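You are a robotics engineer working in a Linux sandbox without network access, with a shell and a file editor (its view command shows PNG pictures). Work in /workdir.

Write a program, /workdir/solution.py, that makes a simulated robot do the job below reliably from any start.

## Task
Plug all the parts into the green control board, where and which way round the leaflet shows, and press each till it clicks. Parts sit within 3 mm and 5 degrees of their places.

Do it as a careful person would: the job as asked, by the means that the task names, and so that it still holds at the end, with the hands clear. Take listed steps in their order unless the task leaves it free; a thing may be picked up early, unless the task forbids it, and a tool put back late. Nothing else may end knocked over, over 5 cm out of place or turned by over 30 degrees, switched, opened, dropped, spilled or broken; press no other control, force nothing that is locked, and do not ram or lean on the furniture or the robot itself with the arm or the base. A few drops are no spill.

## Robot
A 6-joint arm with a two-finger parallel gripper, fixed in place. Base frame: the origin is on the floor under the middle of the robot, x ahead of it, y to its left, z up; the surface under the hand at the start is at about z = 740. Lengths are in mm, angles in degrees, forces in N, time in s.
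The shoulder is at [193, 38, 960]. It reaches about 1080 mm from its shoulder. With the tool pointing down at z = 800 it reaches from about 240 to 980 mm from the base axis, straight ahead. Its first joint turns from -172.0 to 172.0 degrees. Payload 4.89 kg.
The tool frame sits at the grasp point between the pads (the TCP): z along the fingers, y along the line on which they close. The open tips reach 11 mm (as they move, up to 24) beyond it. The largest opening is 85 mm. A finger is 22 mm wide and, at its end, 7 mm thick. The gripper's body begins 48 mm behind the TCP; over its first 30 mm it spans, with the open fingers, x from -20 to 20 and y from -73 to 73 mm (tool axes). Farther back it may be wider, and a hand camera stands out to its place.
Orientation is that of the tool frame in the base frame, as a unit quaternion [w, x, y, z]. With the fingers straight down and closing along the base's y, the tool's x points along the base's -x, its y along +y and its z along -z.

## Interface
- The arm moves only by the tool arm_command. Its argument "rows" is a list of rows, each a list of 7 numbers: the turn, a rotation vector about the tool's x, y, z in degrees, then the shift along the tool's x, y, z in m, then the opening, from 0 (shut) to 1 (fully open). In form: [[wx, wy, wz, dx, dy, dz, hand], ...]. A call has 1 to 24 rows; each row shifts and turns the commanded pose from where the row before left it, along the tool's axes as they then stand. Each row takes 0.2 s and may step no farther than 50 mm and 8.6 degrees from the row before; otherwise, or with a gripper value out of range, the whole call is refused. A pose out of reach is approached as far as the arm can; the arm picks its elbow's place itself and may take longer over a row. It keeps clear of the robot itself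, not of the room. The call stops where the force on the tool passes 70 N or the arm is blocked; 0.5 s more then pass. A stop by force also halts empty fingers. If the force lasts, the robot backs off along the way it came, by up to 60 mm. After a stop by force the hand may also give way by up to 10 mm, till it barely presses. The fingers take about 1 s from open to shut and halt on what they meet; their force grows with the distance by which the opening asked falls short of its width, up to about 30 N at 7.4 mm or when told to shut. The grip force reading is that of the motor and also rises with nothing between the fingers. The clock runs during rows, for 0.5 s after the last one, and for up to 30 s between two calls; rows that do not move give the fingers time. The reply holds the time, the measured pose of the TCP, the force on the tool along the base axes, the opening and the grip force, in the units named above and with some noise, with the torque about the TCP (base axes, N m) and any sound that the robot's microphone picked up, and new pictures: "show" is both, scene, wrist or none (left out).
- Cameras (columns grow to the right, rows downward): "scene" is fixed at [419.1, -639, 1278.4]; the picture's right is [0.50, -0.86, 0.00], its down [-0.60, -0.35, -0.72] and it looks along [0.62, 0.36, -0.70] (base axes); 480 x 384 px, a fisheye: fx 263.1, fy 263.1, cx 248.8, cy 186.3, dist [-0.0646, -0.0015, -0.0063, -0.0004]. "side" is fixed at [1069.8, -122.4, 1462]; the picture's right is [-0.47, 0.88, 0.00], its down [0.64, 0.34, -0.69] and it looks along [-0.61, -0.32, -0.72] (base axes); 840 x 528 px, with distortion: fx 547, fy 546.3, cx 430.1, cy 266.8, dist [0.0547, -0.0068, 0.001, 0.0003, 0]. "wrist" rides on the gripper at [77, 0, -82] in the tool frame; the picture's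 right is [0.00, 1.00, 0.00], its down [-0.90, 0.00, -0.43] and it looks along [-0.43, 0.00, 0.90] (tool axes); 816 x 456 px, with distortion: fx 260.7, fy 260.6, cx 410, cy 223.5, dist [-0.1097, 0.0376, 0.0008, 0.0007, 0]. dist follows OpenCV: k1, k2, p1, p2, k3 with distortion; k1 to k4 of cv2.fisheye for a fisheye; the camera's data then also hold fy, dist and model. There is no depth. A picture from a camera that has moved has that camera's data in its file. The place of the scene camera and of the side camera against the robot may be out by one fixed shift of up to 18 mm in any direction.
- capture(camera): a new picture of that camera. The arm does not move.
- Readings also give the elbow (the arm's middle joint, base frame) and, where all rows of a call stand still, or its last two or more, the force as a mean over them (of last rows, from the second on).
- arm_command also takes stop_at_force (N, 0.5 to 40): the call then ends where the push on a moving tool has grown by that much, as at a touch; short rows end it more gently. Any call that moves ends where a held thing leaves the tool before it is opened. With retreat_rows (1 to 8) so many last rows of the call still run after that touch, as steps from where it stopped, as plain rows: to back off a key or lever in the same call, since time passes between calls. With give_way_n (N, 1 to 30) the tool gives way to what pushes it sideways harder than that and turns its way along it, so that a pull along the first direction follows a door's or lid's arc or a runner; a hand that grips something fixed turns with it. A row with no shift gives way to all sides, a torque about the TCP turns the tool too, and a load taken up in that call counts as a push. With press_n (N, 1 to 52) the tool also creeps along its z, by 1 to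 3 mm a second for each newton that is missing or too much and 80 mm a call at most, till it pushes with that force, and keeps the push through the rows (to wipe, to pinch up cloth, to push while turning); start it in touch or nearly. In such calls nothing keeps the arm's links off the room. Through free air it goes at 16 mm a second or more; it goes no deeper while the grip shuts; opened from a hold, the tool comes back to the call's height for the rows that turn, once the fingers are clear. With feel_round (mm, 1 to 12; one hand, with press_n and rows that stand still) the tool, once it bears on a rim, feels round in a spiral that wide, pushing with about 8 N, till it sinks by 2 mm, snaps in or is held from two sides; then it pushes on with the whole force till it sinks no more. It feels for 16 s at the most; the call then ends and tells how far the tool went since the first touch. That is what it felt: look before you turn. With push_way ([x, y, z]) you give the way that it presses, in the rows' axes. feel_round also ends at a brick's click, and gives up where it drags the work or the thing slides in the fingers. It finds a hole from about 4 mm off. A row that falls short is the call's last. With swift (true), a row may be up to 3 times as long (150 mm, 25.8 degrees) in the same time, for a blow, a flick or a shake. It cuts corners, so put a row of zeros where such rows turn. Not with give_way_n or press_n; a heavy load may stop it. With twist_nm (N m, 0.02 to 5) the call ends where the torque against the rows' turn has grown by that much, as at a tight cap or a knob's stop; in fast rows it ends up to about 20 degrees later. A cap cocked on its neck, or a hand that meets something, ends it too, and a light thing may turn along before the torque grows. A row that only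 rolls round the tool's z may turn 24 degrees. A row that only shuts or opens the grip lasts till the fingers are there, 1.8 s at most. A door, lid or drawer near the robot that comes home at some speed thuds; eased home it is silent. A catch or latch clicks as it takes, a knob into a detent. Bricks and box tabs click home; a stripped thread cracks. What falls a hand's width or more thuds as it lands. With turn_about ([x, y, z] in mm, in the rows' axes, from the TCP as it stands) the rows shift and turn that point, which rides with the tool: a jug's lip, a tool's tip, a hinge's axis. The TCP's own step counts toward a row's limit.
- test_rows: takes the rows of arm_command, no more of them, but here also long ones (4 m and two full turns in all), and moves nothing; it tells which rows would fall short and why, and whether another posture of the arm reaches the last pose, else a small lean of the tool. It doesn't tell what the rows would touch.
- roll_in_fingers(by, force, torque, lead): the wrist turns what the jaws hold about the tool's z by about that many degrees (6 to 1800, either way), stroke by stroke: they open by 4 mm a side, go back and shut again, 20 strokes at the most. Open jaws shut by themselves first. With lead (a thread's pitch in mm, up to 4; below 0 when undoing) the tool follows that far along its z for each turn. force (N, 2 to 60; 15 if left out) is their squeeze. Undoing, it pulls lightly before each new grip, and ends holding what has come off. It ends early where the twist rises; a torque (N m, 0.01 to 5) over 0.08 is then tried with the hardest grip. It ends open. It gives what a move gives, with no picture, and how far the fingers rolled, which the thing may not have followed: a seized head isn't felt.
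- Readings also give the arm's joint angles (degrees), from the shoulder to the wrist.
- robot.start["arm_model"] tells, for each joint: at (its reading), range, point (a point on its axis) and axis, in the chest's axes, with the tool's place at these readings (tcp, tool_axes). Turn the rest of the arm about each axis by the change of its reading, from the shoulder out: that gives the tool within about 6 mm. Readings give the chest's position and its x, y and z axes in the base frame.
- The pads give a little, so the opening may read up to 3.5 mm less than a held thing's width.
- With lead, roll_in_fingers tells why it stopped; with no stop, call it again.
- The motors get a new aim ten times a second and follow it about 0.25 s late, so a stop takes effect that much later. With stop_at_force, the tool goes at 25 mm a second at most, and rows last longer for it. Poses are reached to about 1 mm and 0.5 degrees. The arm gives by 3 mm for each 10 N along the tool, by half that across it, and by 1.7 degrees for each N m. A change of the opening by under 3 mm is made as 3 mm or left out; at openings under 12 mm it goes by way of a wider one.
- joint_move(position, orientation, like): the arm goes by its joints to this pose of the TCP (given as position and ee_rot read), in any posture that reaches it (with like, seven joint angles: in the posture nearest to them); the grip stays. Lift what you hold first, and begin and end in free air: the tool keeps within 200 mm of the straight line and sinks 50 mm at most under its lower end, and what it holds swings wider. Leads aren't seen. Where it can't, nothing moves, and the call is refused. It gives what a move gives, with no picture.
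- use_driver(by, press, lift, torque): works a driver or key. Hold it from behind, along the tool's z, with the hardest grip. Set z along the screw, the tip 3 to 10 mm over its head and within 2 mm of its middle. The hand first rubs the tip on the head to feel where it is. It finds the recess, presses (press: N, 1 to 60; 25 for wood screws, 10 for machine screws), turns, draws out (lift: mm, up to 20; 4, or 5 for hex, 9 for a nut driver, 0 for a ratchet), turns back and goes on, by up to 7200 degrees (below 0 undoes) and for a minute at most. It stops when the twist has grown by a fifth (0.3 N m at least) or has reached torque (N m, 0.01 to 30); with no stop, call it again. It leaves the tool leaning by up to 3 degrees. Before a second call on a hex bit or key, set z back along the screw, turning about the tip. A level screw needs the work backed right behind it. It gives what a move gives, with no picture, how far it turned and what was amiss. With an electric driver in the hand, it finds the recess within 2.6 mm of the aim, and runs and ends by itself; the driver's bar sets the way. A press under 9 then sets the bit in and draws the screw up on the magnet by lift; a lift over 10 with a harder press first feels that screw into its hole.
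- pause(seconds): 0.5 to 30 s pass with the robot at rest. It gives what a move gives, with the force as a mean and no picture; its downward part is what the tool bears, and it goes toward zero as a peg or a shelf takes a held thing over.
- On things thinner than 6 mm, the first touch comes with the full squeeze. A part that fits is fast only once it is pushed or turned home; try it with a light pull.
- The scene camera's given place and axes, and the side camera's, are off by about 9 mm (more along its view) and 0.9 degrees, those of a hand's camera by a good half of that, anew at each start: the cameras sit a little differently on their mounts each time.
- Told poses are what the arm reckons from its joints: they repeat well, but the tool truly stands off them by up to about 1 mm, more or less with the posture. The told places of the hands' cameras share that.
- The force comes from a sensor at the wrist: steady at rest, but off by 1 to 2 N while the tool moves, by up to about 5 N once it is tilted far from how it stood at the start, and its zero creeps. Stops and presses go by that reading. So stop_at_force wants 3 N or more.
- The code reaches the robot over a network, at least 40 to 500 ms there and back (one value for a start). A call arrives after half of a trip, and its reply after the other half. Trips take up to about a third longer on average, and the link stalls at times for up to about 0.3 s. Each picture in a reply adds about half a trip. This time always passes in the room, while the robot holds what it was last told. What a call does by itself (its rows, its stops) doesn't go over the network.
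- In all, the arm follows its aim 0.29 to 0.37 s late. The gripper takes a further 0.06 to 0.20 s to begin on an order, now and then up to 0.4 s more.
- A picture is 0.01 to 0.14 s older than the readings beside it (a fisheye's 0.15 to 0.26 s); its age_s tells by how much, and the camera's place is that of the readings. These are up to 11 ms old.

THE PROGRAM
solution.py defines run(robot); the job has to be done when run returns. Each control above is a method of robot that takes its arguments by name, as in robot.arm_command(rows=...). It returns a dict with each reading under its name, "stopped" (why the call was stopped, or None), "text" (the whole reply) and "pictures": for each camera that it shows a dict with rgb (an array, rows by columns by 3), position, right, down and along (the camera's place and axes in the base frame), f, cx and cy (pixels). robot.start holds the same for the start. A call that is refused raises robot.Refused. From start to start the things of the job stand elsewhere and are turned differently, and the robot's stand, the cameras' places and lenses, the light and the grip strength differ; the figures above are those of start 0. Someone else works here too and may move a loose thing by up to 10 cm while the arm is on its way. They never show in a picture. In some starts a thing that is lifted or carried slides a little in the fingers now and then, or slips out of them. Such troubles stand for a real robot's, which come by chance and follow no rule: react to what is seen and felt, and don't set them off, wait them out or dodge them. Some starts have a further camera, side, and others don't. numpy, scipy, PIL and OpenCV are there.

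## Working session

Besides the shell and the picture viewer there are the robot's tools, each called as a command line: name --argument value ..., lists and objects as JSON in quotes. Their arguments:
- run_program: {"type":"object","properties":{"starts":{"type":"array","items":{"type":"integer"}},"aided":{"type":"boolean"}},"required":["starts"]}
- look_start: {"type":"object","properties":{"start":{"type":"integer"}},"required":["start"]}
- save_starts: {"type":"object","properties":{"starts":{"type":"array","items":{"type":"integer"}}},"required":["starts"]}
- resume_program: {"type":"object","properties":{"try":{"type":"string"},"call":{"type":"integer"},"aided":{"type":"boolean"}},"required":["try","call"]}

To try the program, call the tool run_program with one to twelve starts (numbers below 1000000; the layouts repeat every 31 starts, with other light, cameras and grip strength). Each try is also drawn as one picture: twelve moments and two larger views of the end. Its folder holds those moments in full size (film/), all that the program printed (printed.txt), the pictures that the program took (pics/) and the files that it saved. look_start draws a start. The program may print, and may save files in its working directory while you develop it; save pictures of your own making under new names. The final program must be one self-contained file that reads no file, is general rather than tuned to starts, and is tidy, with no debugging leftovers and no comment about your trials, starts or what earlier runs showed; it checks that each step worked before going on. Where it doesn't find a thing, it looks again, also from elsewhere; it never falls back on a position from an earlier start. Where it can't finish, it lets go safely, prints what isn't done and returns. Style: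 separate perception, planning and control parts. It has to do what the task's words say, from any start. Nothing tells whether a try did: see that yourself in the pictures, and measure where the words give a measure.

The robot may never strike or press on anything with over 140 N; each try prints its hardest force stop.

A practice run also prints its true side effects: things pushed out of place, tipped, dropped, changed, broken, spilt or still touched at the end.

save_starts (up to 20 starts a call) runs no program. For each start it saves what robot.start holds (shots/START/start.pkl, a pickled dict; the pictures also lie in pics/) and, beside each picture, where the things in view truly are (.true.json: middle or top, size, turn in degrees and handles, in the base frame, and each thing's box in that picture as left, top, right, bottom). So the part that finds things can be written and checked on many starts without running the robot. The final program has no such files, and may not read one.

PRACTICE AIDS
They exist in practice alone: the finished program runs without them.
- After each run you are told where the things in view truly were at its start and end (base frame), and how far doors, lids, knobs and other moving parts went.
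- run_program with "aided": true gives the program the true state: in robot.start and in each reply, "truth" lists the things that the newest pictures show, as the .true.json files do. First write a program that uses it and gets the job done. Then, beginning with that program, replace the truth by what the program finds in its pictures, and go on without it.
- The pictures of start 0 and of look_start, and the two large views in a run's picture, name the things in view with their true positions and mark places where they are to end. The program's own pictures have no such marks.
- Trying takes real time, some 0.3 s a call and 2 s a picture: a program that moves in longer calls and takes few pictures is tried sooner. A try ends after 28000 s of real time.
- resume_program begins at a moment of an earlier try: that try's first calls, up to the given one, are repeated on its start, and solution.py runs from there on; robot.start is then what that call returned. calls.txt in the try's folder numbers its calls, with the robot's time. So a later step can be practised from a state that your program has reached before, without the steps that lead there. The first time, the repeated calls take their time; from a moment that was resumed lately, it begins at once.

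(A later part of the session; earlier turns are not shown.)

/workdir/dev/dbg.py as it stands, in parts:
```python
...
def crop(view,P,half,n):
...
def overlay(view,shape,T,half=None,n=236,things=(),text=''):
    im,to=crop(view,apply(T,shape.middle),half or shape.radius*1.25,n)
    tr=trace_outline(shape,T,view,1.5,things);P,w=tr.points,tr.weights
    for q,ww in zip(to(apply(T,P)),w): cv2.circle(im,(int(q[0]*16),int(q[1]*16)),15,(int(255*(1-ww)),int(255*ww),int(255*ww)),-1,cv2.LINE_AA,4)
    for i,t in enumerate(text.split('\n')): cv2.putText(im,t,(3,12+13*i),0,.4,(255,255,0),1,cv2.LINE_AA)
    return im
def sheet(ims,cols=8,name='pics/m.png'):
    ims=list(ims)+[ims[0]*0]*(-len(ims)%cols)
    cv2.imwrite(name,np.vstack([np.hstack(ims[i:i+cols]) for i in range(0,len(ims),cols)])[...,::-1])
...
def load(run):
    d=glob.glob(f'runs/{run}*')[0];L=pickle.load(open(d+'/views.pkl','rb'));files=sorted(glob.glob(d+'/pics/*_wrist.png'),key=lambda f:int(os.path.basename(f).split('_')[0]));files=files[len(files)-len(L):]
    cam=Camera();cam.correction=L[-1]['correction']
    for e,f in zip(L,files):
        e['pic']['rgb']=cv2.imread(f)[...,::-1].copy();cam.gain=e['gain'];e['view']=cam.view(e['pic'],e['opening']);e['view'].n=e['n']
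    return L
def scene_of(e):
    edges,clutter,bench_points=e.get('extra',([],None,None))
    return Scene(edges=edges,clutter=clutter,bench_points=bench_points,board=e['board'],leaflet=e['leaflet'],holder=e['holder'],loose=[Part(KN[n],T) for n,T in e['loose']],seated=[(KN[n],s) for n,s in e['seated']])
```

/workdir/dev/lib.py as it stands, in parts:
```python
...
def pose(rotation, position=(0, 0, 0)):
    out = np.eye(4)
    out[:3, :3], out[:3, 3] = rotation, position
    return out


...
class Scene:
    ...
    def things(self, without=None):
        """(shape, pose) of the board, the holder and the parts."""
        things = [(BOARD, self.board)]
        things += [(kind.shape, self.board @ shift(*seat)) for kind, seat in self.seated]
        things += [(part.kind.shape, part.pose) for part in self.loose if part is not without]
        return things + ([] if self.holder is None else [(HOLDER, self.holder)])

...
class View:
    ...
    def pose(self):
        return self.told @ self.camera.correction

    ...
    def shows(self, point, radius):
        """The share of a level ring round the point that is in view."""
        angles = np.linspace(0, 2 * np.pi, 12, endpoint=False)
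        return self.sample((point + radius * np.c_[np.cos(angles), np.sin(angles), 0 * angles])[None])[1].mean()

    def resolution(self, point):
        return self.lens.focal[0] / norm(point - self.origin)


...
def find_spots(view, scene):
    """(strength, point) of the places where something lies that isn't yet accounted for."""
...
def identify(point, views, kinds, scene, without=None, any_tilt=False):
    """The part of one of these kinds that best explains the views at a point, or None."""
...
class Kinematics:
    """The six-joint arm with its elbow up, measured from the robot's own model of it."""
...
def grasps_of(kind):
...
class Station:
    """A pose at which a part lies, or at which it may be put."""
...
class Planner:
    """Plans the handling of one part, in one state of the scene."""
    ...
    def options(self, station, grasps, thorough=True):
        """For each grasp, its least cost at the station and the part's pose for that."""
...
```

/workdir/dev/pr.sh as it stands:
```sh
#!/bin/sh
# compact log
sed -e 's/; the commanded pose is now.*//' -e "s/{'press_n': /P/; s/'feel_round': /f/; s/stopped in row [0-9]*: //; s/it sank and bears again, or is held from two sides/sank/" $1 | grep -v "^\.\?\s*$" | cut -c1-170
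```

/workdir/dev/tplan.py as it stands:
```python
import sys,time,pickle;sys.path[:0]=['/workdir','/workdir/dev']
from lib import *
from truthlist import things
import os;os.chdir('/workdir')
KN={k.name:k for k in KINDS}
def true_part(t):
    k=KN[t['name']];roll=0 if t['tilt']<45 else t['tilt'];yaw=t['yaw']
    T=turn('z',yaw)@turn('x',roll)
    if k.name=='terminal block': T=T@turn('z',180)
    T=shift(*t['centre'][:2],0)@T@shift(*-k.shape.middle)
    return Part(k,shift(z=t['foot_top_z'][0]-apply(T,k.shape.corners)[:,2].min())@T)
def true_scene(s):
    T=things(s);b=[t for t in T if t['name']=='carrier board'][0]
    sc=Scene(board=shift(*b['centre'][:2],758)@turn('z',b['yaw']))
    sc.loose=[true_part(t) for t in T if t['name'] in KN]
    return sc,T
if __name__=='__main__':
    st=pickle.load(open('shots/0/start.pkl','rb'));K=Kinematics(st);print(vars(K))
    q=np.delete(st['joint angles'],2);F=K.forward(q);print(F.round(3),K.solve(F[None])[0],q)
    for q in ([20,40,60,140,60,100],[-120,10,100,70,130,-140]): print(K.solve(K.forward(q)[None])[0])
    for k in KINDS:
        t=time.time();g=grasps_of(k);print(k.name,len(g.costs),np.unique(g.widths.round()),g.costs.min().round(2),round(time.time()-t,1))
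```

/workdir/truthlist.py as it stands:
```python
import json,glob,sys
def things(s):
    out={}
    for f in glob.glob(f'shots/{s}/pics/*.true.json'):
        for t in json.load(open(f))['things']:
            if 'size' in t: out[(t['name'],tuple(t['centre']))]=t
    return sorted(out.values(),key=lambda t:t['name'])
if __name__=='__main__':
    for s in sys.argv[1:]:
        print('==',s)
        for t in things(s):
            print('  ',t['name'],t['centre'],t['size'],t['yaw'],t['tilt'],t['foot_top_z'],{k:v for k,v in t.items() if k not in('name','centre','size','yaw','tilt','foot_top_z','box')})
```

```bash
cd /workdir && for s in 0 1 5; do echo "#### $s"; dev/pr.sh runs/022_start$s/printed.txt | awk '/DROP/{p=1} /^==/{p=0} p' | grep -v "touch\|grip \|in hand\| board \|enter\|P10\|P20\|P32" | cut -c1-150 | head -150; done
```

```text
#### 0
DROP motor driver aside [-8.47 32.24 38.84] at [ 81.96 -33.52  84.9 ] call 99
motor driver: dropped on purpose
  v26 found motor driver [ 534.94 -576.17  751.18] [ev 1439 c 0.68 o 0.68 q 0.46 s 1356]
  v28 study motor driver [ev 1490 c 0.68 o 0.64 q 0.44 s 1221] up [-0. -0. -1.] moved 0.25 False
  v28 plan motor driver bench [16.19] [2.03] [1.14] lean 25.00 then 60.28 tips 11.64
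  v29 confirm [ 0.   -0.    0.85 -0.4   0.61  0.  ] [ev 1215 c 0.68 o 0.74 q 0.50 s 1184]
  v31 set down bench -0.06
  v33 study motor driver [ev 579 c 0.58 o 0.73 q 0.42 s 560] up [ 1.    0.   -0.08] moved 0.43 False
  v33 plan motor driver socket [17.8] [1.27] [0.58] lean 34.72 then 60.00 tips 1.59
  v34 confirm [ 0.76 -0.   -0.06 -0.   -0.06 -0.02] [ev 732 c 0.62 o 0.76 q 0.47 s 781]
  v36 pressed motor driver True part in seat frame [ 0.21 -0.02 -0.   -0.54  0.31  0.42]
DROP radio module aside [56.88 45.53 39.54] at [-135.65  -37.69   88.7 ] call 210
   #211 t433.6 {} heard=thud went=None F=[0.7, 0.5, 0.1] w=31.5 :: None
radio module: dropped on purpose
  v47 found radio module [ 842.12 -587.8   749.58] [ev 2627 c 0.84 o 0.88 q 0.73 s 3250]
  v49 study radio module [ev 1938 c 0.83 o 0.76 q 0.63 s 2105] up [0. 1. 0.] moved 0.29 False
  v49 plan radio module bench [29.7] [0.92] [0.63] lean 25.00 then 25.00 tips 2.36
  v50 confirm [0.   0.93 0.   0.27 0.   0.13] [ev 1424 c 0.78 o 0.80 q 0.62 s 1545]
  v52 set down bench -0.40
  v54 study radio module [ev 2162 c 0.84 o 0.71 q 0.60 s 2370] up [0. 1. 0.] moved 0.48 False
  v54 plan radio module bench [29.7] [1.28] [1.08] lean 65.00 then 25.00 tips 2.36
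  v55 confirm [-0.    0.6  -0.    0.39  0.   -0.12] [ev 1186 c 0.71 o 0.74 q 0.52 s 1115]
  v57 set down bench 0.29
  v59 study radio module [ev 1521 c 0.67 o 0.74 q 0.50 s 1319] up [-0.  0.  1.] moved 0.49 False
  v59 plan radio module socket [17.8] [0.41] [0.21] lean 0.00 then 0.00 tips 9.30
  v60 confirm [0.   0.   0.4  0.18 0.12 0.  ] [ev 791 c 0.36 o 0.62 q 0.23 s 415]
  v62 pressed radio module True part in seat frame [ 0.01  0.11 -0.18  0.04  0.12 -0.4 ]
DROP terminal block aside [ 36.68 -20.97  39.84] at [-110.31   72.98   85.39] call 379
terminal block: dropped on purpose
  v78 found terminal block [ 843.8  -569.33  750.55] [ev 1089 c 0.61 o 0.61 q 0.37 s 714]
  v80 study terminal block [ev 1507 c 0.68 o 0.85 q 0.58 s 1849] up [-0.    1.   -0.01] moved 0.22 False
  v80 plan terminal block socket [20.6] [1.29] [0.99] lean 60.55 then 30.00 tips 1.36
  v81 confirm [ 0.   -0.77  0.01  0.36  0.    0.11] [ev 1103 c 0.50 o 0.61 q 0.30 s 761]
  v83 pressed terminal block True part in seat frame [ 0.1   0.08 -0.12  0.04  0.14 -0.77]
DROP speed knob aside [-17.    23.01  34.72] at [ 37.13 -70.6   87.81] call 605
   #606 t1199.8 {} heard=thud went=None F=[0.3, 0.4, -0.5] w=32.8 :: None
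speed knob: dropped on purpose
  v119 found speed knob [ 605.05 -409.89  749.15] [ev 1126 c 0.65 o 0.78 q 0.51 s 1037]
  v121 study speed knob [ev 1253 c 0.70 o 0.86 q 0.61 s 1302] up [-0. -0.  1.] moved 0.49 False
  v121 plan speed knob socket [19.22] [0.61] [0.3] lean 0.00 then 0.00 tips 1.83
  v122 confirm [-0.   -0.   -0.   -0.35 -0.5   0.  ] [ev 1391 c 0.69 o 0.85 q 0.59 s 1441]
  v124 pressed speed knob False part in seat frame [ 0.14  0.1  -1.19  2.19 -0.46 11.52]
  v125 pressed speed knob False part in seat frame [ 0.15  0.1  -0.97  1.    2.75 11.32]
  v126 pressed speed knob False part in seat frame [-0.09 -0.   -1.08 -0.04  2.77 11.62]
speed knob: the part doesn't go into its socket
  v127 set down bench -0.23
  v129 study speed knob [ev 1223 c 0.70 o 0.87 q 0.61 s 1286] up [-0. -0.  1.] moved 3.57 False
  v129 plan speed knob socket [19.22] [0.61] [0.3] lean 0.00 then 0.00 tips 1.83
  v130 confirm [-0.   -0.    0.   -0.17  0.96  0.  ] [ev 1390 c 0.69 o 0.87 q 0.60 s 1461]
  v132 pressed speed knob False part in seat frame [-0.1   0.07 -0.72  3.17  0.18 11.51]
  v133 pressed speed knob False part in seat frame [ 0.12 -0.06 -0.95  1.16  2.76 11.51]
  v134 pressed speed knob False part in seat frame [-0.22  0.08 -0.95  2.64 -0.09 11.41]
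speed knob: the part doesn't go into its socket
  v135 set down bench -0.24
  v137 study speed knob [ev 1240 c 0.71 o 0.88 q 0.63 s 1336] up [-0.  0.  1.] moved 3.64 False
  v137 plan speed knob socket [19.22] [0.71] [0.36] lean 5.00 then 5.00 tips 2.19
  v138 confirm [-0.    0.   -0.   -0.53  0.05  0.  ] [ev 1508 c 0.77 o 0.88 q 0.68 s 1747]
  v140 pressed speed knob False part in seat frame [ 0.19  0.27 -0.84  0.31  3.57 11.04]
  v141 pressed speed knob False part in seat frame [ 0.3  -0.08 -1.05  3.19 -0.19 11.25]
  v142 pressed speed knob False part in seat frame [ 0.08  0.27 -0.82  0.15  3.88 11.44]
speed knob: the part doesn't go into its socket
  v143 set down bench -0.63
  v145 study speed knob [ev 1276 c 0.71 o 0.90 q 0.64 s 1399] up [ 0. -0.  1.] moved 1.41 False
  v145 plan speed knob socket [19.22] [0.83] [0.34] lean 15.00 then 15.00 tips 1.63
  v146 confirm [-0.   -0.    0.   -0.56  0.11  0.  ] [ev 1260 c 0.67 o 0.91 q 0.61 s 1344]
  v148 pressed speed knob False part in seat frame [-0.02 -0.17  0.14  4.85 -0.67 -9.95]
speed knob: the part has turned in the fingers
  v150 set down bench -1.80
  v152 study speed knob [ev 1320 c 0.70 o 0.74 q 0.51 s 1234] up [-0.02  1.    0.08] moved 25.95 False
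  v152 plan speed knob socket [19.22] [0.79] [0.33] lean 60.48 then 25.00 tips 0.70
  v153 confirm [-0.17  0.51  0.    0.1  -0.28  0.07] [ev 1201 c 0.60 o 0.81 q 0.49 s 1073]
  v155 pressed speed knob True part in seat frame [ 0.01  0.09 -0.17  0.32  0.54 -0.86]
  v156 refind [0.11 0.16 0.17 0.  ] 9
  v159 inspect processor module [ev 1210 c 0.51 o 0.51 q 0.26 s 695]
  v159 inspect motor driver [ev 314 c 0.61 o 0.53 q 0.33 s 232]
  v159 inspect motor driver [ev 65 c 0.55 o 0.58 q 0.32 s 44]
  v159 inspect radio module [ev 273 c 0.57 o 0.53 q 0.30 s 165]
  v159 inspect relay [ev 1472 c 0.71 o 0.80 q 0.57 s 1440]
  v159 inspect relay [ev 1345 c 0.68 o 0.86 q 0.59 s 1381]
  v159 inspect terminal block [ev 190 c 0.62 o 0.66 q 0.41 s 160]
  v159 inspect terminal block [ev 155 c 0.63 o 0.69 q 0.44 s 157]
  v159 inspect blade fuse [ev 593 c 0.62 o 0.85 q 0.53 s 522]
  v159 inspect display module [ev 1166 c 0.66 o 0.79 q 0.52 s 843]
  v159 inspect buzzer [ev -61 c 0.57 o 0.56 q 0.32 s 30]
  v159 inspect distance sensor [ev 675 c 0.53 o 0.63 q 0.34 s 497]
  v159 inspect speed knob [ev 1364 c 0.70 o 0.85 q 0.60 s 1232]
All the parts are plugged in.
mem MB 446
cpu 229
DONE 13
#### 1
DROP processor module aside [36.56 58.69 26.53] at [-52.89 -57.59  71.04] call 44
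processor module: dropped on purpose
  v18 found processor module [ 637.56 -401.42  756.38] [ev 3104 c 0.75 o 0.82 q 0.62 s 4349]
  v20 study processor module [ev 2824 c 0.65 o 0.81 q 0.53 s 3513] up [-0.    0.87  0.49] moved 11.16 False
  v20 plan processor module socket [47.4] [1.99] [0.93] lean 40.86 then 20.00 tips 6.60
  v21 confirm [ 0.23 -0.29  0.08  0.09  0.04 -0.  ] [ev 2996 c 0.64 o 0.75 q 0.48 s 3402]
  v23 pressed processor module True part in seat frame [ 0.44  1.81 -0.16 -0.25 -0.25 -0.74]
DROP terminal block aside [-23.79 -33.16  29.47] at [-11.61  81.19  75.24] call 405
terminal block: dropped on purpose
  v96 found terminal block [ 616.48 -647.8   746.39] [ev 1723 c 0.74 o 0.87 q 0.64 s 2496]
  v98 study terminal block [ev 1618 c 0.70 o 0.83 q 0.58 s 2025] up [ 0.    1.   -0.01] moved 0.46 False
  v98 plan terminal block bench [20.6] [0.43] [0.38] lean 4.45 then 4.45 tips 4.18
  v99 confirm [ 0.   -0.11  0.   -0.    0.    0.24] [ev 1803 c 0.77 o 0.91 q 0.70 s 2735]
  v101 set down bench 0.40
  v103 study terminal block [ev 1575 c 0.69 o 0.86 q 0.59 s 2028] up [ 0.    1.   -0.01] moved 0.58 False
  v103 plan terminal block socket [20.59] [1.8] [1.35] lean 65.55 then 25.00 tips 0.60
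  v104 confirm [-0.   -0.04  0.    0.16  0.    0.27] [ev 1598 c 0.69 o 0.57 q 0.39 s 1546]
  v106 pressed terminal block True part in seat frame [ 0.3   0.3   0.2  -0.19  0.28 -0.25]
DROP display module aside [ 35.53 -29.32  27.93] at [-62.58 -14.22  73.19] call 511
display module: dropped on purpose
  v117 found display module [ 664.09 -445.06  774.42] [ev 830 c 0.78 o 0.76 q 0.60 s 933]
  v119 study display module [ev 812 c 0.77 o 0.68 q 0.52 s 953] up [-0.16  0.13 -0.98] moved 3.14 False
  v119 plan display module bench [39.6] [2.42] [6.23] lean 29.00 then 55.00 tips 20.35
  v120 confirm [ 0.16  0.23  0.02 -0.09  0.03  0.  ] [ev 1673 c 0.81 o 0.77 q 0.63 s 2389]
  v122 set down bench 0.63
  v124 study display module [ev 3119 c 0.80 o 0.86 q 0.69 s 4439] up [-0.  1.  0.] moved 0.80 False
  v124 plan display module socket [39.6] [0.41] [0.23] lean 50.00 then 40.00 tips 2.87
  v125 confirm [-0.    0.1   0.    0.25  0.    0.33] [ev 3032 c 0.79 o 0.85 q 0.67 s 4643]
  v128 refind [ 0.   -0.03 -0.09  0.  ] 11
  v129 pressed display module True part in seat frame [ 0.05  0.59 -0.27 -0.18 -0.04 -0.19]
DROP buzzer aside [-11.41  59.88  37.69] at [ -68.03 -106.67   82.36] call 597
buzzer: dropped on purpose
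  v135 found buzzer [ 730.   -399.42  749.31] [ev 1121 c 0.89 o 0.63 q 0.56 s 1110]
  v137 study buzzer [ev 1268 c 0.90 o 0.51 q 0.46 s 1077] up [ 0.86 -0.28  0.43] moved 6.84 False
  v137 plan buzzer socket [18.72] [2.11] [0.78] lean 9.30 then 55.00 tips 5.40
  v138 confirm [-2.33  0.76 -1.18 -0.01 -0.99 -0.62] [ev 1136 c 0.82 o 0.77 q 0.63 s 1247]
  v140 pressed buzzer True part in seat frame [ 0.08  0.36  0.37 -0.83  0.44 -7.29]
#### 5
DROP motor driver over socket 18 at [78.08 -0.08 29.19] call 115
motor driver: dropped on purpose
  v32 found motor driver [ 610.47 -535.31  778.7 ] [ev 454 c 0.69 o 0.61 q 0.42 s 473]
  v34 study motor driver [ev 422 c 0.70 o 0.56 q 0.39 s 390] up [ 0.08 -0.04  1.  ] moved 8.59 False
  v35 confirm [ 0.95 -0.13 -0.23  0.04  0.31 -0.14] [ev 267 c 0.38 o 0.50 q 0.19 s 136]
  v35 fingertips True -2.53
DROP radio module aside [-45.36  57.52  19.96] at [-29.58 -58.15  68.49] call 202
radio module: dropped on purpose
  v51 found radio module [ 715.62 -473.26  777.3 ] [ev 450 c 0.53 o 0.63 q 0.34 s 306]
  v53 study radio module [ev 535 c 0.60 o 0.61 q 0.37 s 391] up [ 0.02 -0.07  1.  ] moved 6.45 False
  v53 plan radio module socket [17.8] [0.41] [0.21] lean 4.17 then 0.00 tips 26.06
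  v54 confirm [ 0.16 -0.03  0.42 -0.11  0.12  0.14] [ev 388 c 0.50 o 0.58 q 0.29 s 241]
  v56 pressed radio module True part in seat frame [-0.11  0.04  0.1  -0.3  -0.43  0.13]
DROP terminal block aside [50.46 38.58 32.26] at [-127.59    9.46   76.75] call 344
terminal block: dropped on purpose
  v77 found terminal block [ 819.74 -557.81  746.51] [ev 1662 c 0.73 o 0.68 q 0.50 s 1559]
  v79 study terminal block [ev 1665 c 0.73 o 0.77 q 0.56 s 2042] up [-0.    1.   -0.01] moved 0.92 False
  v79 found display module [ 850.14 -564.16  749.37] [ev 2949 c 0.72 o 0.67 q 0.48 s 2210]
  v79 plan terminal block bench [20.6] [2.1] [1.82] lean 4.45 then 4.45 tips 7.37
  v80 confirm [ 0.   -0.31  0.    0.13  0.    0.29] [ev 1625 c 0.71 o 0.76 q 0.54 s 1930]
terminal block: the fingers closed to 0.0 mm, not 20.6
   #364 t809.8 {} heard=None went=None F=[-0.7, -0.2, -0.9] w=0.0 :: the held thing left the tool
While freeing the hand: the arm was stopped: the held thing left the tool
  v82 study terminal block [ev 1607 c 0.70 o 0.75 q 0.52 s 1665] up [ 0.    1.   -0.01] moved 4.73 False
  v82 plan terminal block bench [20.6] [1.88] [1.91] lean 39.45 then 39.45 tips 5.23
  v83 confirm [-0.    0.37 -0.   -0.42 -0.   -0.5 ] [ev 1569 c 0.72 o 0.84 q 0.60 s 2110]
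   #385 t857.7 {} heard=None went=None F=[-0.8, 0.0, -0.1] w=0.0 :: the held thing left the tool
terminal block: the part has slipped out of the fingers
  v87 found terminal block [ 827.96 -552.1   749.94] [ev 931 c 0.57 o 0.45 q 0.26 s 398]
  v89 study terminal block [ev 1607 c 0.73 o 0.83 q 0.61 s 2188] up [ 0.    1.   -0.01] moved 0.95 False
  v89 plan terminal block socket [20.59] [2.06] [2.73] lean 45.55 then 45.00 tips 1.24
  v90 confirm [ 0.    0.86 -0.01 -0.12 -0.01 -0.67] [ev 1605 c 0.73 o 0.54 q 0.39 s 1521]
  v92 pressed terminal block True part in seat frame [-0.87  1.35  0.75 -0.22 -2.42 -3.24]
DROP blade fuse aside [  3.96 -10.44  23.63] at [-0.48 58.17 68.52] call 624
blade fuse: dropped on purpose
  v135 found blade fuse [ 720.12 -674.51  742.42] [ev 995 c 0.70 o 0.86 q 0.61 s 1214]
  v137 study blade fuse [ev 1058 c 0.76 o 0.79 q 0.60 s 1315] up [0. 1. 0.] moved 0.72 False
  v137 plan blade fuse bench [18.8] [1.49] [0.82] lean 10.00 then 10.00 tips 0.60
  v138 confirm [-0.   -0.14  0.    0.15  0.   -0.03] [ev 963 c 0.70 o 0.86 q 0.60 s 1278]
  v140 set down bench 0.10
  v142 study blade fuse [ev 1055 c 0.78 o 0.77 q 0.60 s 1183] up [0. 1. 0.] moved 1.45 False
  v142 plan blade fuse socket [18.8] [3.14] [1.66] lean 65.00 then 25.00 tips 0.60
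  v143 confirm [-0.    0.22 -0.   -0.25  0.   -0.36] [ev 947 c 0.67 o 0.71 q 0.48 s 1050]
  v145 pressed blade fuse True part in seat frame [ 0.23 -0.93  0.16 -0.27 -1.83 -2.96]
DROP speed knob aside [11.1   7.37 19.96] at [ 11.51 -54.08  71.97] call 799
speed knob: dropped on purpose
  v166 found speed knob [ 693.91 -415.11  743.41] [ev 1076 c 0.59 o 0.86 q 0.51 s 996]
  v168 study speed knob [ev 1250 c 0.68 o 0.79 q 0.54 s 1201] up [-0.    1.    0.04] moved 17.19 False
  v168 plan speed knob socket [19.22] [0.8] [0.36] lean 27.61 then 60.00 tips 9.03
  v169 confirm [-3.68 -1.36  0.    0.05 -0.22  0.46] [ev 1067 c 0.60 o 0.77 q 0.46 s 914]
  v171 pressed speed knob False part in seat frame [ 0.02 -0.07  1.52 -0.79  3.22  1.09]
speed knob: the part gives way in the fingers
  v174 set down bench -4.34
  v176 study speed knob [ev 1247 c 0.70 o 0.91 q 0.63 s 1364] up [ 0.03 -0.    1.  ] moved 15.52 False
  v176 plan speed knob socket [19.22] [0.61] [0.3] lean 1.98 then 0.00 tips 2.71
  v177 confirm [ 0.22  1.97 -0.    0.43 -0.08 -1.34] [ev 1075 c 0.55 o 0.80 q 0.43 s 879]
  v179 pressed speed knob False part in seat frame [ 0.35  0.1  -1.02  2.52  0.29 11.35]
  v180 pressed speed knob False part in seat frame [ 0.01  0.34 -0.71 -0.42  2.88 11.35]
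  v181 pressed speed knob False part in seat frame [ 0.35  0.1  -0.85  2.89  0.27 11.34]
speed knob: the part doesn't go into its socket
  v182 set down bench -0.51
  v184 study speed knob [ev 1257 c 0.71 o 0.90 q 0.64 s 1384] up [-0.  0.  1.] moved 1.20 False
  v184 plan speed knob socket [19.22] [0.61] [0.3] lean 0.00 then 0.00 tips 1.83
  v185 confirm [ 0.   -0.    0.   -0.   -0.67  0.  ] [ev 1272 c 0.65 o 0.80 q 0.52 s 1186]
  v187 pressed speed knob False part in seat frame [ 0.01  0.44 -0.79  1.19  2.74 10.75]
  v188 pressed speed knob False part in seat frame [ 0.23 -0.02 -0.83  2.89 -0.41 10.84]
  v189 pressed speed knob False part in seat frame [-0.22  0.56 -0.93 -0.72  3.14 10.84]
speed knob: the part doesn't go into its socket
  v190 set down bench -0.71
  v192 study speed knob [ev 1223 c 0.70 o 0.85 q 0.60 s 1267] up [0. 0. 1.] moved 1.13 False
  v192 plan speed knob socket [19.22] [0.71] [0.36] lean 5.00 then 5.00 tips 2.19
  v193 confirm [-0.    0.   -0.    0.06 -0.63  0.  ] [ev 1409 c 0.73 o 0.94 q 0.69 s 1655]
  v195 pressed speed knob False part in seat frame [ 0.07  0.13 -0.94  0.06  3.4   9.31]
  v196 pressed speed knob False part in seat frame [ 0.3   0.12 -1.03  2.68 -0.58  9.2 ]
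  v197 pressed speed knob False part in seat frame [-0.26  0.13 -1.26  1.07  3.38  9.  ]
speed knob: the part doesn't go into its socket
  v198 set down bench -2.55
  v200 study speed knob [ev 1273 c 0.69 o 0.91 q 0.63 s 1376] up [ 0.04 -0.    1.  ] moved 4.09 False
  v200 plan speed knob socket [19.22] [0.55] [0.28] lean 3.65 then 5.00 tips 1.98
  v201 confirm [ 0.22  2.21  0.   -0.89 -0.45 -1.48] [ev 1471 c 0.73 o 0.81 q 0.59 s 1521]
  v203 pressed speed knob False part in seat frame [ 0.17 -0.11 -0.72 -0.38  3.79 11.05]
  v204 pressed speed knob False part in seat frame [ 0.05 -0.22 -0.95  2.71  0.77 10.95]
  v205 pressed speed knob False part in seat frame [ 0.16  0.01 -1.05  2.79 -0.24 10.15]
speed knob: the part doesn't go into its socket
  v206 set down bench -0.21
  v208 study speed knob [ev 1327 c 0.72 o 0.91 q 0.65 s 1472] up [-0. -0.  1.] moved 1.96 False
  v208 plan speed knob socket [19.22] [0.51] [0.25] lean 0.00 then 0.00 tips 0.60
  v209 confirm [ 0.   -0.   -0.   -0.66 -0.42  0.  ] [ev 1412 c 0.70 o 0.87 q 0.61 s 1509]
  v211 pressed speed knob False part in seat frame [ 0.35  0.02 -0.92  2.75  1.29 11.25]
  v212 pressed speed knob False part in seat frame [ 0.01  0.25 -1.04 -0.04  2.43 11.34]
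  v213 pressed speed knob False part in seat frame [ 0.12  0.25 -1.03  2.15 -0.2  11.34]
speed knob: the part doesn't go into its socket
  v214 set down bench -0.10
  v216 study speed knob [ev 1213 c 0.69 o 0.84 q 0.58 s 1240] up [-0.  0.  1.] moved 1.38 False
  v216 plan speed knob socket [19.22] [0.61] [0.3] lean 0.00 then 0.00 tips 1.83
  v217 confirm [ 0.    0.   -0.    0.38 -0.64  0.  ] [ev 1339 c 0.67 o 0.84 q 0.57 s 1345]
  v219 pressed speed knob False part in seat frame [-0.11  0.4  -0.95  3.19  0.35  9.62]
  v220 pressed speed knob False part in seat frame [ 0.    0.05 -0.92  0.01  2.8   9.71]
  v221 pressed speed knob False part in seat frame [ 0.34  0.05 -1.25  3.53 -0.48  9.51]
speed knob: the part doesn't go into its socket
  v222 set down bench -1.94
  v224 study speed knob [ev 1247 c 0.71 o 0.92 q 0.65 s 1400] up [ 0.01 -0.04  1.  ] moved 2.70 False
  v224 plan speed knob socket [19.22] [0.71] [0.36] lean 3.21 then 5.00 tips 2.90
  v225 confirm [ 2.53  0.86  0.   -0.92  1.14 -0.69] [ev 1497 c 0.74 o 0.80 q 0.60 s 1563]
  v227 pressed speed knob False part in seat frame [ 0.09  0.11 -0.01 -2.51  3.01  8.75]
speed knob: the part gives way in the fingers
  v229 set down bench -1.61
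  v231 study speed knob [ev 1245 c 0.70 o 0.95 q 0.67 s 1420] up [-0.    0.02  1.  ] moved 4.66 False
  v231 plan speed knob socket [19.22] [0.61] [0.3] lean 1.28 then 0.00 tips 2.99
  v232 confirm [-1.25 -0.27 -0.   -0.3   0.44 -1.45] [ev 1341 c 0.67 o 0.84 q 0.56 s 1341]
  v234 pressed speed knob False part in seat frame [-0.   -0.2   0.01  2.25 -1.08 11.24]
  v235 pressed speed knob False part in seat frame [ 0.34  0.03 -0.81  0.56  3.48 10.44]
  v236 pressed speed knob False part in seat frame [-0.22  0.38 -1.05 -0.62  3.26 10.34]
speed knob: the part doesn't go into its socket
  v237 set down bench -0.25
  v239 study speed knob [ev 1224 c 0.70 o 0.85 q 0.60 s 1272] up [ 0. -0.  1.] moved 2.68 False
  v239 plan speed knob socket [19.22] [0.93] [0.4] lean 30.00 then 30.00 tips 1.72
  v240 confirm [-0.   -0.    0.    0.14 -0.5   0.  ] [ev 1158 c 0.71 o 0.91 q 0.64 s 1288]
  v242 pressed speed knob False part in seat frame [-0.03  0.25 -0.04  1.21  2.2   6.52]
  v243 pressed speed knob False part in seat frame [ 0.14  0.13 -1.01 -0.52  2.16  5.54]
speed knob: the part or its place keeps moving
  v247 set down bench -4.46
  v249 study speed knob [ev 1286 c 0.72 o 0.92 q 0.66 s 1452] up [-0. -0.  1.] moved 1.01 False
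  v249 plan speed knob socket [19.22] [0.75] [0.3] lean 0.00 then 0.00 tips 1.83
  v250 confirm [-0.    0.   -0.   -0.12 -0.69  0.  ] [ev 1411 c 0.71 o 0.87 q 0.62 s 1513]
  v252 pressed speed knob False part in seat frame [ 0.01  0.4  -0.8   0.91  3.44  9.74]
  v253 pressed speed knob False part in seat frame [-0.11  0.17 -1.02  3.29  0.75  9.76]
  v254 pressed speed knob False part in seat frame [ 0.12  0.4  -1.02  0.31  2.82  9.64]
speed knob: the part doesn't go into its socket
  v255 set down bench -1.88
GAVE UP
mem MB 477
cpu 355
DONE 12
```

```bash
cd /workdir && dev/pr.sh runs/022_start0/printed.txt | grep "study speed" | head -3; cat > dev/t22.py <<'E'
from dbg import *
k=KN['speed knob']
ims=[]
for run,idx in (('022_start0',(113,114,115,120,121,122,128,129,151,152)),('022_start5',(167,168,175,176,183,184))):
    L=load(run)
    for i in idx:
        sc=scene_of(L[i]);ps=[p for p in sc.loose if p.kind is k]
        if not ps: print(i,'none');continue
        part=ps[0]
        im,to=crop(L[i]['view'],part.middle,20,200);cv2.putText(im,f'{run[-1]} {i}',(3,12),0,.4,(255,255,0),1);ims.append(im)
sheet(ims,8)
E
python3 dev/t22.py
```

```text
  v115 study speed knob [ev 1334 c 0.71 o 0.87 q 0.62 s 1400] up [ 0. -0.  1.] moved 0.86 False
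  v121 study speed knob [ev 1253 c 0.70 o 0.86 q 0.61 s 1302] up [-0. -0.  1.] moved 0.49 False
  v129 study speed knob [ev 1223 c 0.70 o 0.87 q 0.61 s 1286] up [-0. -0.  1.] moved 3.57 False
```

View /workdir/pics/m.png

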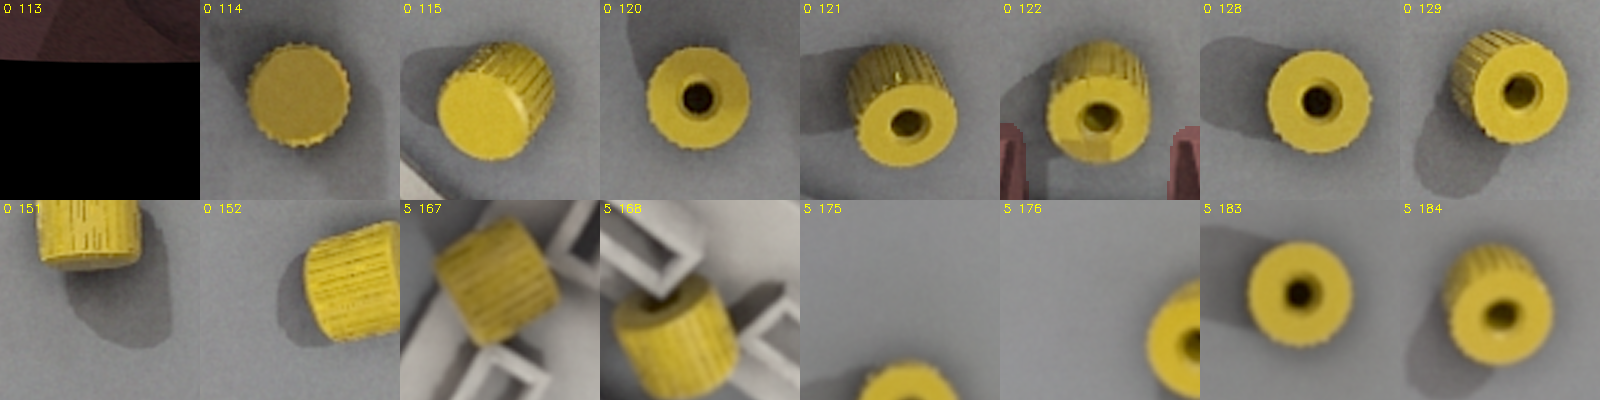

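```bash
cd /workdir && cat > dev/t23.py <<'E'
from dbg import *
ims=[]
def add(L,i,P,half,text):
    im,to=crop(L[i]['view'],P,half,260);cv2.putText(im,f'{text} {i}',(3,12),0,.4,(255,255,0),1);ims.append(im)
L=load('022_start1')
for i in (136,137,138): add(L,i,[730,-399,749],22,'buzzer lying')
L=load('022_start8')
for i in (29,30,31): add(L,i,[827,-542,768],60,'cpu')
L=load('022_start2')
for i in (107,108,117): add(L,i,[594,353,777],70,'display')
for i in (109,118,124): add(L,i,{109:[514.56,288.76,773.69],118:[365.15,188.49,762.1],124:[294.89,261.16,753.51]}[i],70,'false disp')
L=load('022_start3')
for i in (124,235,236): add(L,i,[400,718,767],40,'buzzer in socket')
for i in (128,138,169): add(L,i,{128:[187,245,749],138:[178,191,754],169:[424,658,768]}[i],70,'false buzzer')
sheet(ims,6)
E
python3 dev/t23.py
```

```text
(no output)
```

View /workdir/pics/m.png

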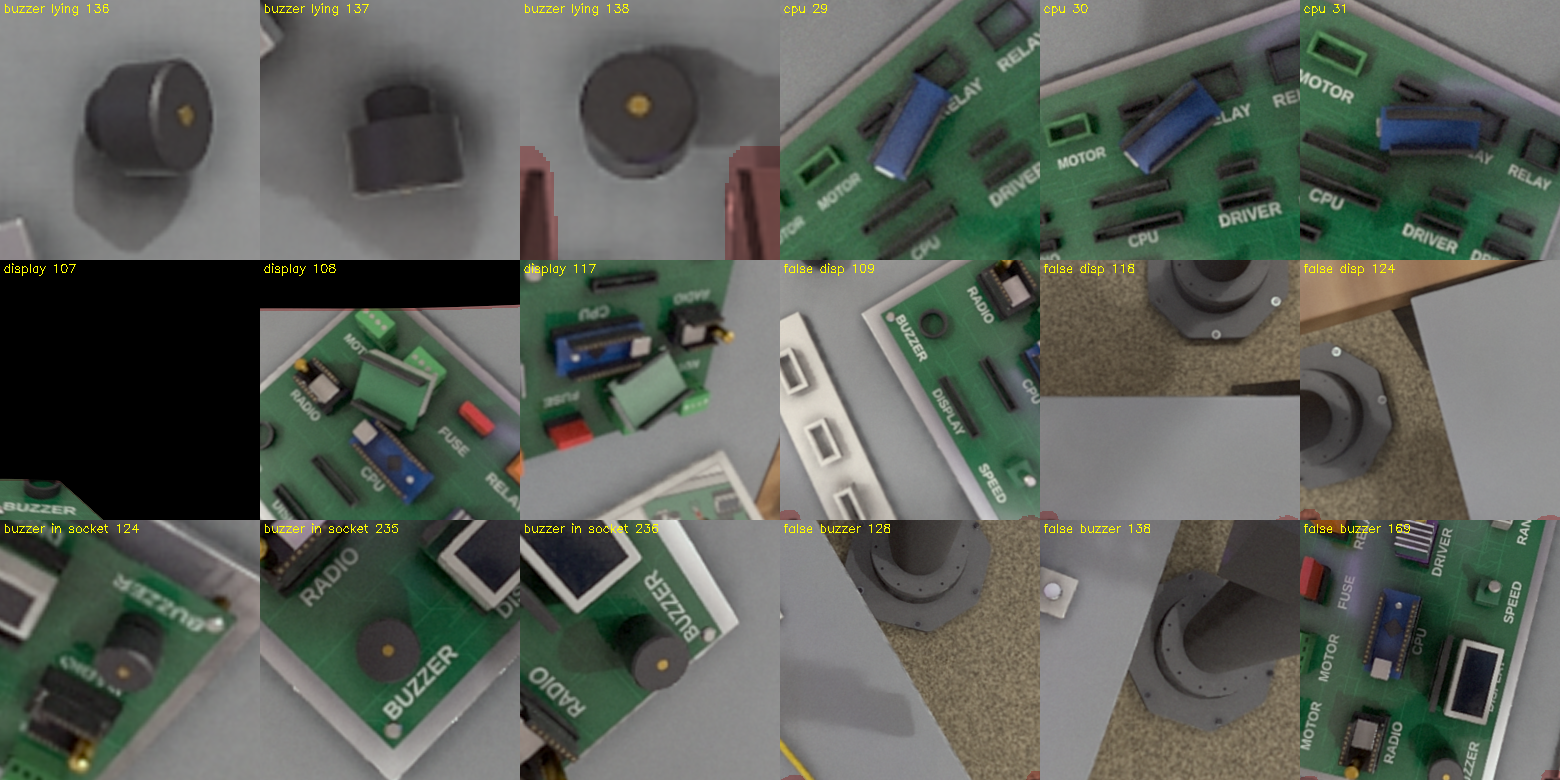

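```bash
cd /workdir && cat dev/tplan.py | head -40; cat > dev/t24.py <<'E'
from dbg import *
L=load('022_start8')
start=pickle.load(open('shots/8/start.pkl','rb'));kin=Kinematics(start)
k=KN['processor module']
for i in (32,47,58):
    sc=scene_of(L[i]);part=[p for p in sc.loose if p.kind is k][0]
    pl=Planner(kin,sc,k,part);g=grasps_of(k)
    costs,poses=pl.options(Station(part.pose,'source'),g)
    c0,_=pl.options(Station(part.pose,'source'),g,False)
    ok=np.isfinite(costs);print(i,'grasps',len(costs),'reach',np.isfinite(c0).sum(),'free',ok.sum())
    for j in np.flatnonzero(ok)[np.argsort((costs+g.costs)[ok])][:400:25]:
        print('   w',round(g.widths[j],1),'cost',round(costs[j],1),round(g.costs[j],1),'approach in part',g.tools[j][:3,2],'closing',g.tools[j][:3,1])
    stops=pl.stops()
    if ok.any():
        print('  stops reachable',[(s.pose[2,:3].round(1).tolist()) for s in stops if np.isfinite(pl.options(s,g[np.flatnonzero(ok)])[0].min())][::6])
print([(r[2,:3].round(2),round(t)) for r,t in k.rests]);print([(r[2,:3].round(2),round(t)) for r,t in k.steady_rests])
E
python3 dev/t24.py
```

```text
import sys,time,pickle;sys.path[:0]=['/workdir','/workdir/dev']
from lib import *
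from truthlist import things
import os;os.chdir('/workdir')
KN={k.name:k for k in KINDS}
def true_part(t):
    k=KN[t['name']];roll=0 if t['tilt']<45 else t['tilt'];yaw=t['yaw']
    T=turn('z',yaw)@turn('x',roll)
    if k.name=='terminal block': T=T@turn('z',180)
    T=shift(*t['centre'][:2],0)@T@shift(*-k.shape.middle)
    return Part(k,shift(z=t['foot_top_z'][0]-apply(T,k.shape.corners)[:,2].min())@T)
def true_scene(s):
    T=things(s);b=[t for t in T if t['name']=='carrier board'][0]
    sc=Scene(board=shift(*b['centre'][:2],758)@turn('z',b['yaw']))
    sc.loose=[true_part(t) for t in T if t['name'] in KN]
    return sc,T
if __name__=='__main__':
    st=pickle.load(open('shots/0/start.pkl','rb'));K=Kinematics(st);print(vars(K))
    q=np.delete(st['joint angles'],2);F=K.forward(q);print(F.round(3),K.solve(F[None])[0],q)
    for q in ([20,40,60,140,60,100],[-120,10,100,70,130,-140]): print(K.solve(K.forward(q)[None])[0])
    for k in KINDS:
        t=time.time();g=grasps_of(k);print(k.name,len(g.costs),np.unique(g.widths.round()),g.costs.min().round(2),round(time.time()-t,1))
32 grasps 27566 reach 3644 free 613
   w 18.2 cost 0.6 0.7 approach in part [0. 0. 1.] closing [0. 1. 0.]
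   w 18.2 cost 0.6 1.0 approach in part [-0.26  0.    0.97] closing [-0. -1. -0.]
   w 18.2 cost 0.5 1.2 approach in part [-0.17  0.    0.98] closing [-0. -1. -0.]
   w 18.2 cost 0.5 1.4 approach in part [0. 0. 1.] closing [0. 1. 0.]
   w 18.2 cost 0.5 1.5 approach in part [0.09 0.   1.  ] closing [-0. -1.  0.]
   w 18.2 cost 0.5 1.7 approach in part [0. 0. 1.] closing [-0. -1.  0.]
   w 18.2 cost 0.7 1.8 approach in part [-0.34  0.    0.94] closing [-0. -1. -0.]
   w 18.2 cost 0.6 1.9 approach in part [-0.34  0.    0.94] closing [-0. -1. -0.]
   w 18.2 cost 1.0 1.7 approach in part [-0.5   0.    0.87] closing [0. 1. 0.]
   w 18.2 cost 0.8 2.0 approach in part [-0.42  0.    0.91] closing [0. 1. 0.]
   w 18.2 cost 0.6 2.4 approach in part [0. 0. 1.] closing [-0. -1.  0.]
   w 18.2 cost 1.2 1.9 approach in part [-0.57  0.    0.82] closing [0. 1. 0.]
   w 18.2 cost 0.8 2.5 approach in part [-0.42  0.    0.91] closing [0. 1. 0.]
   w 19.7 cost 2.7 0.7 approach in part [-0.26  0.    0.97] closing [-0. -1. -0.]
   w 19.7 cost 1.1 2.5 approach in part [-0.42  0.    0.91] closing [-0. -1. -0.]
   w 18.2 cost 0.5 3.2 approach in part [-0.09  0.    1.  ] closing [0. 1. 0.]
  stops reachable [[-0.0, 0.0, -1.0], [-0.0, 0.0, -1.0], [-0.0, 0.0, -1.0], [-0.0, 0.0, -1.0]]
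47 grasps 27566 reach 1006 free 127
   w 18.2 cost 1.1 1.8 approach in part [-0.57  0.    0.82] closing [-0. -1. -0.]
   w 18.2 cost 1.1 2.6 approach in part [-0.64  0.    0.77] closing [-0. -1. -0.]
   w 18.2 cost 2.2 2.7 approach in part [-0.87  0.    0.5 ] closing [-0. -1. -0.]
   w 19.7 cost 3.1 3.6 approach in part [-0.5   0.    0.87] closing [-0. -1. -0.]
   w 19.7 cost 3.5 3.9 approach in part [-0.77  0.    0.64] closing [-0. -1. -0.]
   w 19.7 cost 3.2 5.0 approach in part [-0.64  0.    0.77] closing [-0. -1. -0.]
  stops reachable [[-0.0, 0.0, -1.0], [-0.0, 0.0, -1.0], [-0.0, 0.0, -1.0]]
58 grasps 27566 reach 636 free 109
   w 19.7 cost 2.2 0.7 approach in part [-0.97  0.    0.26] closing [-0. -1. -0.]
   w 19.7 cost 2.5 1.1 approach in part [-1.    0.    0.09] closing [-0. -1. -0.]
   w 19.7 cost 1.9 2.5 approach in part [-0.94  0.    0.34] closing [-0. -1. -0.]
   w 19.7 cost 2.0 3.2 approach in part [-1.    0.    0.09] closing [-0. -1. -0.]
   w 19.7 cost 3.7 2.5 approach in part [-0.97  0.    0.26] closing [-0. -1. -0.]
  stops reachable []
[(array([-0.,  0., -1.]), 49), (array([0., 0., 1.]), 42), (array([ 0.  ,  1.  , -0.01]), 8), (array([ 0.  , -1.  , -0.01]), 8)]
[(array([-0.,  0., -1.]), 49), (array([0., 0., 1.]), 42)]
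```

```bash
cd /workdir && cat > dev/t25.py <<'E'
from dbg import *
import lib
L=load('022_start2')
k=KN['display module']
P=np.array([594,353,777.])
print(scene_of(L[108]).edges)
for i in range(104,128):
    sc=scene_of(L[i]);v=L[i]['view']
    sp=[(round(float(s),2),(p-P).round()) for s,p in find_spots(v,sc) if norm(p-P)<60]
    print(i,L[i]['who'][-2:],round(v.resolution(P),2),round(v.shows(P,25),2),sp)
sc=scene_of(L[108]);sc.loose=[p for p in sc.loose if p.kind is not k]
views=[L[i]['view'] for i in (108,109,110,117)]
ims=[]
for lv in (21,30):
  for tilt in (False,True):
    lib.levels_under=lambda p,s:[lv]
    t=time.time();p=identify(P,views,[k],sc,any_tilt=tilt)
    print(lv,tilt,p and (p.middle,p.pose[2,:3],p.verdict),time.time()-t)
    if p: ims+=[overlay(v,k.shape,p.pose,things=sc.things()) for v in p.views]
sheet(ims,6)
E
python3 dev/t25.py
```

```text
[(array([-0.69, -0.72,  0.  ]), np.float64(-392.11544498253977), 15.0), (array([-0.71,  0.71,  0.  ]), np.float64(30.257153396878437), 110.0), (array([ 0.79, -0.62,  0.  ]), np.float64(746.8917360149862), 15.0)]
104 ['study', 'look_at'] 0.75 0.0 []
105 ['study', 'look_at'] 0.89 0.0 []
106 ['study', 'look_at'] 0.66 1.0 []
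107 ['find', 'look_at'] 0.76 0.0 []
108 ['refind_board', 'look_at'] 1.4 1.0 [(0.31, array([-20.,  -3., -30.])), (0.28, array([ -2.,  21., -30.]))]
109 ['study', 'look_at'] 1.52 1.0 []
110 ['study', 'look_at'] 1.37 0.67 [(0.53, array([  5.,  23., -30.])), (0.27, array([ 17.,  -8., -30.]))]
111 ['study', 'look_at'] 1.26 0.83 [(0.32, array([ 11.,  19., -30.])), (0.27, array([-11.,  24., -30.]))]
112 ['study', 'look_at'] 1.08 0.75 [(0.58, array([  3.,  36., -30.])), (0.4, array([ 26.,  34., -30.])), (0.31, array([ 42., -26., -30.]))]
113 ['study', 'look_at'] 1.27 0.0 []
114 ['study', 'look_at'] 1.53 0.33 [(0.29, array([ 16.,   8., -30.])), (0.25, array([  6.,  33., -30.]))]
115 ['study', 'look_at'] 0.78 0.0 []
116 ['study', 'look_at'] 0.72 0.0 []
117 ['find', 'look_at'] 1.11 1.0 [(0.25, array([-21.,  12., -30.])), (0.25, array([  7.,  10., -30.]))]
118 ['study', 'look_at'] 0.84 0.0 []
119 ['study', 'look_at'] 0.74 0.5 [(0.59, array([ 32.,  32., -30.]))]
120 ['study', 'look_at'] 1.19 0.0 []
121 ['study', 'look_at'] 0.87 0.0 []
122 ['find', 'look_at'] 0.72 0.0 []
123 ['refind_board', 'look_at'] 1.4 1.0 [(0.29, array([  4.,  19., -30.])), (0.29, array([ 29.,   1., -30.])), (0.29, array([-10.,  26., -30.])), (0.26, array([-19.,  -4., -30.]))]
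124 ['study', 'look_at'] 0.79 0.0 []
125 ['study', 'look_at'] 0.64 1.0 []
126 ['study', 'look_at'] 0.81 0.0 []
127 ['study', 'look_at'] 1.04 0.0 []
21 False (array([593.06, 352.21, 771.72]), array([ 0.13, -0.01, -0.99]), Verdict(evidence=np.float64(-117.09913765822068), colour=np.float64(0.5120262515693115), outline=np.float64(0.39708379414558187), score=np.float64(50.02924285258663))) 0.4610912799835205
21 True (array([593.56, 353.18, 776.23]), array([ 0.19, -0.54, -0.82]), Verdict(evidence=np.float64(501.83720619218036), colour=np.float64(0.6252135584496049), outline=np.float64(0.6625709046212696), score=np.float64(320.3138368386989))) 1.5493066310882568
30 False (array([592.16, 351.31, 776.4 ]), array([ 0.19, -0.06, -0.98]), Verdict(evidence=np.float64(-142.02488595404165), colour=np.float64(0.511194361112183), outline=np.float64(0.41031752520223214), score=np.float64(33.59332866905778))) 0.42229390144348145
30 True (array([593.55, 353.19, 776.41]), array([ 0.19, -0.52, -0.83]), Verdict(evidence=np.float64(457.7961130007727), colour=np.float64(0.6324407398010604), outline=np.float64(0.7121616681751716), score=np.float64(313.8754629612854))) 1.4846439361572266
```

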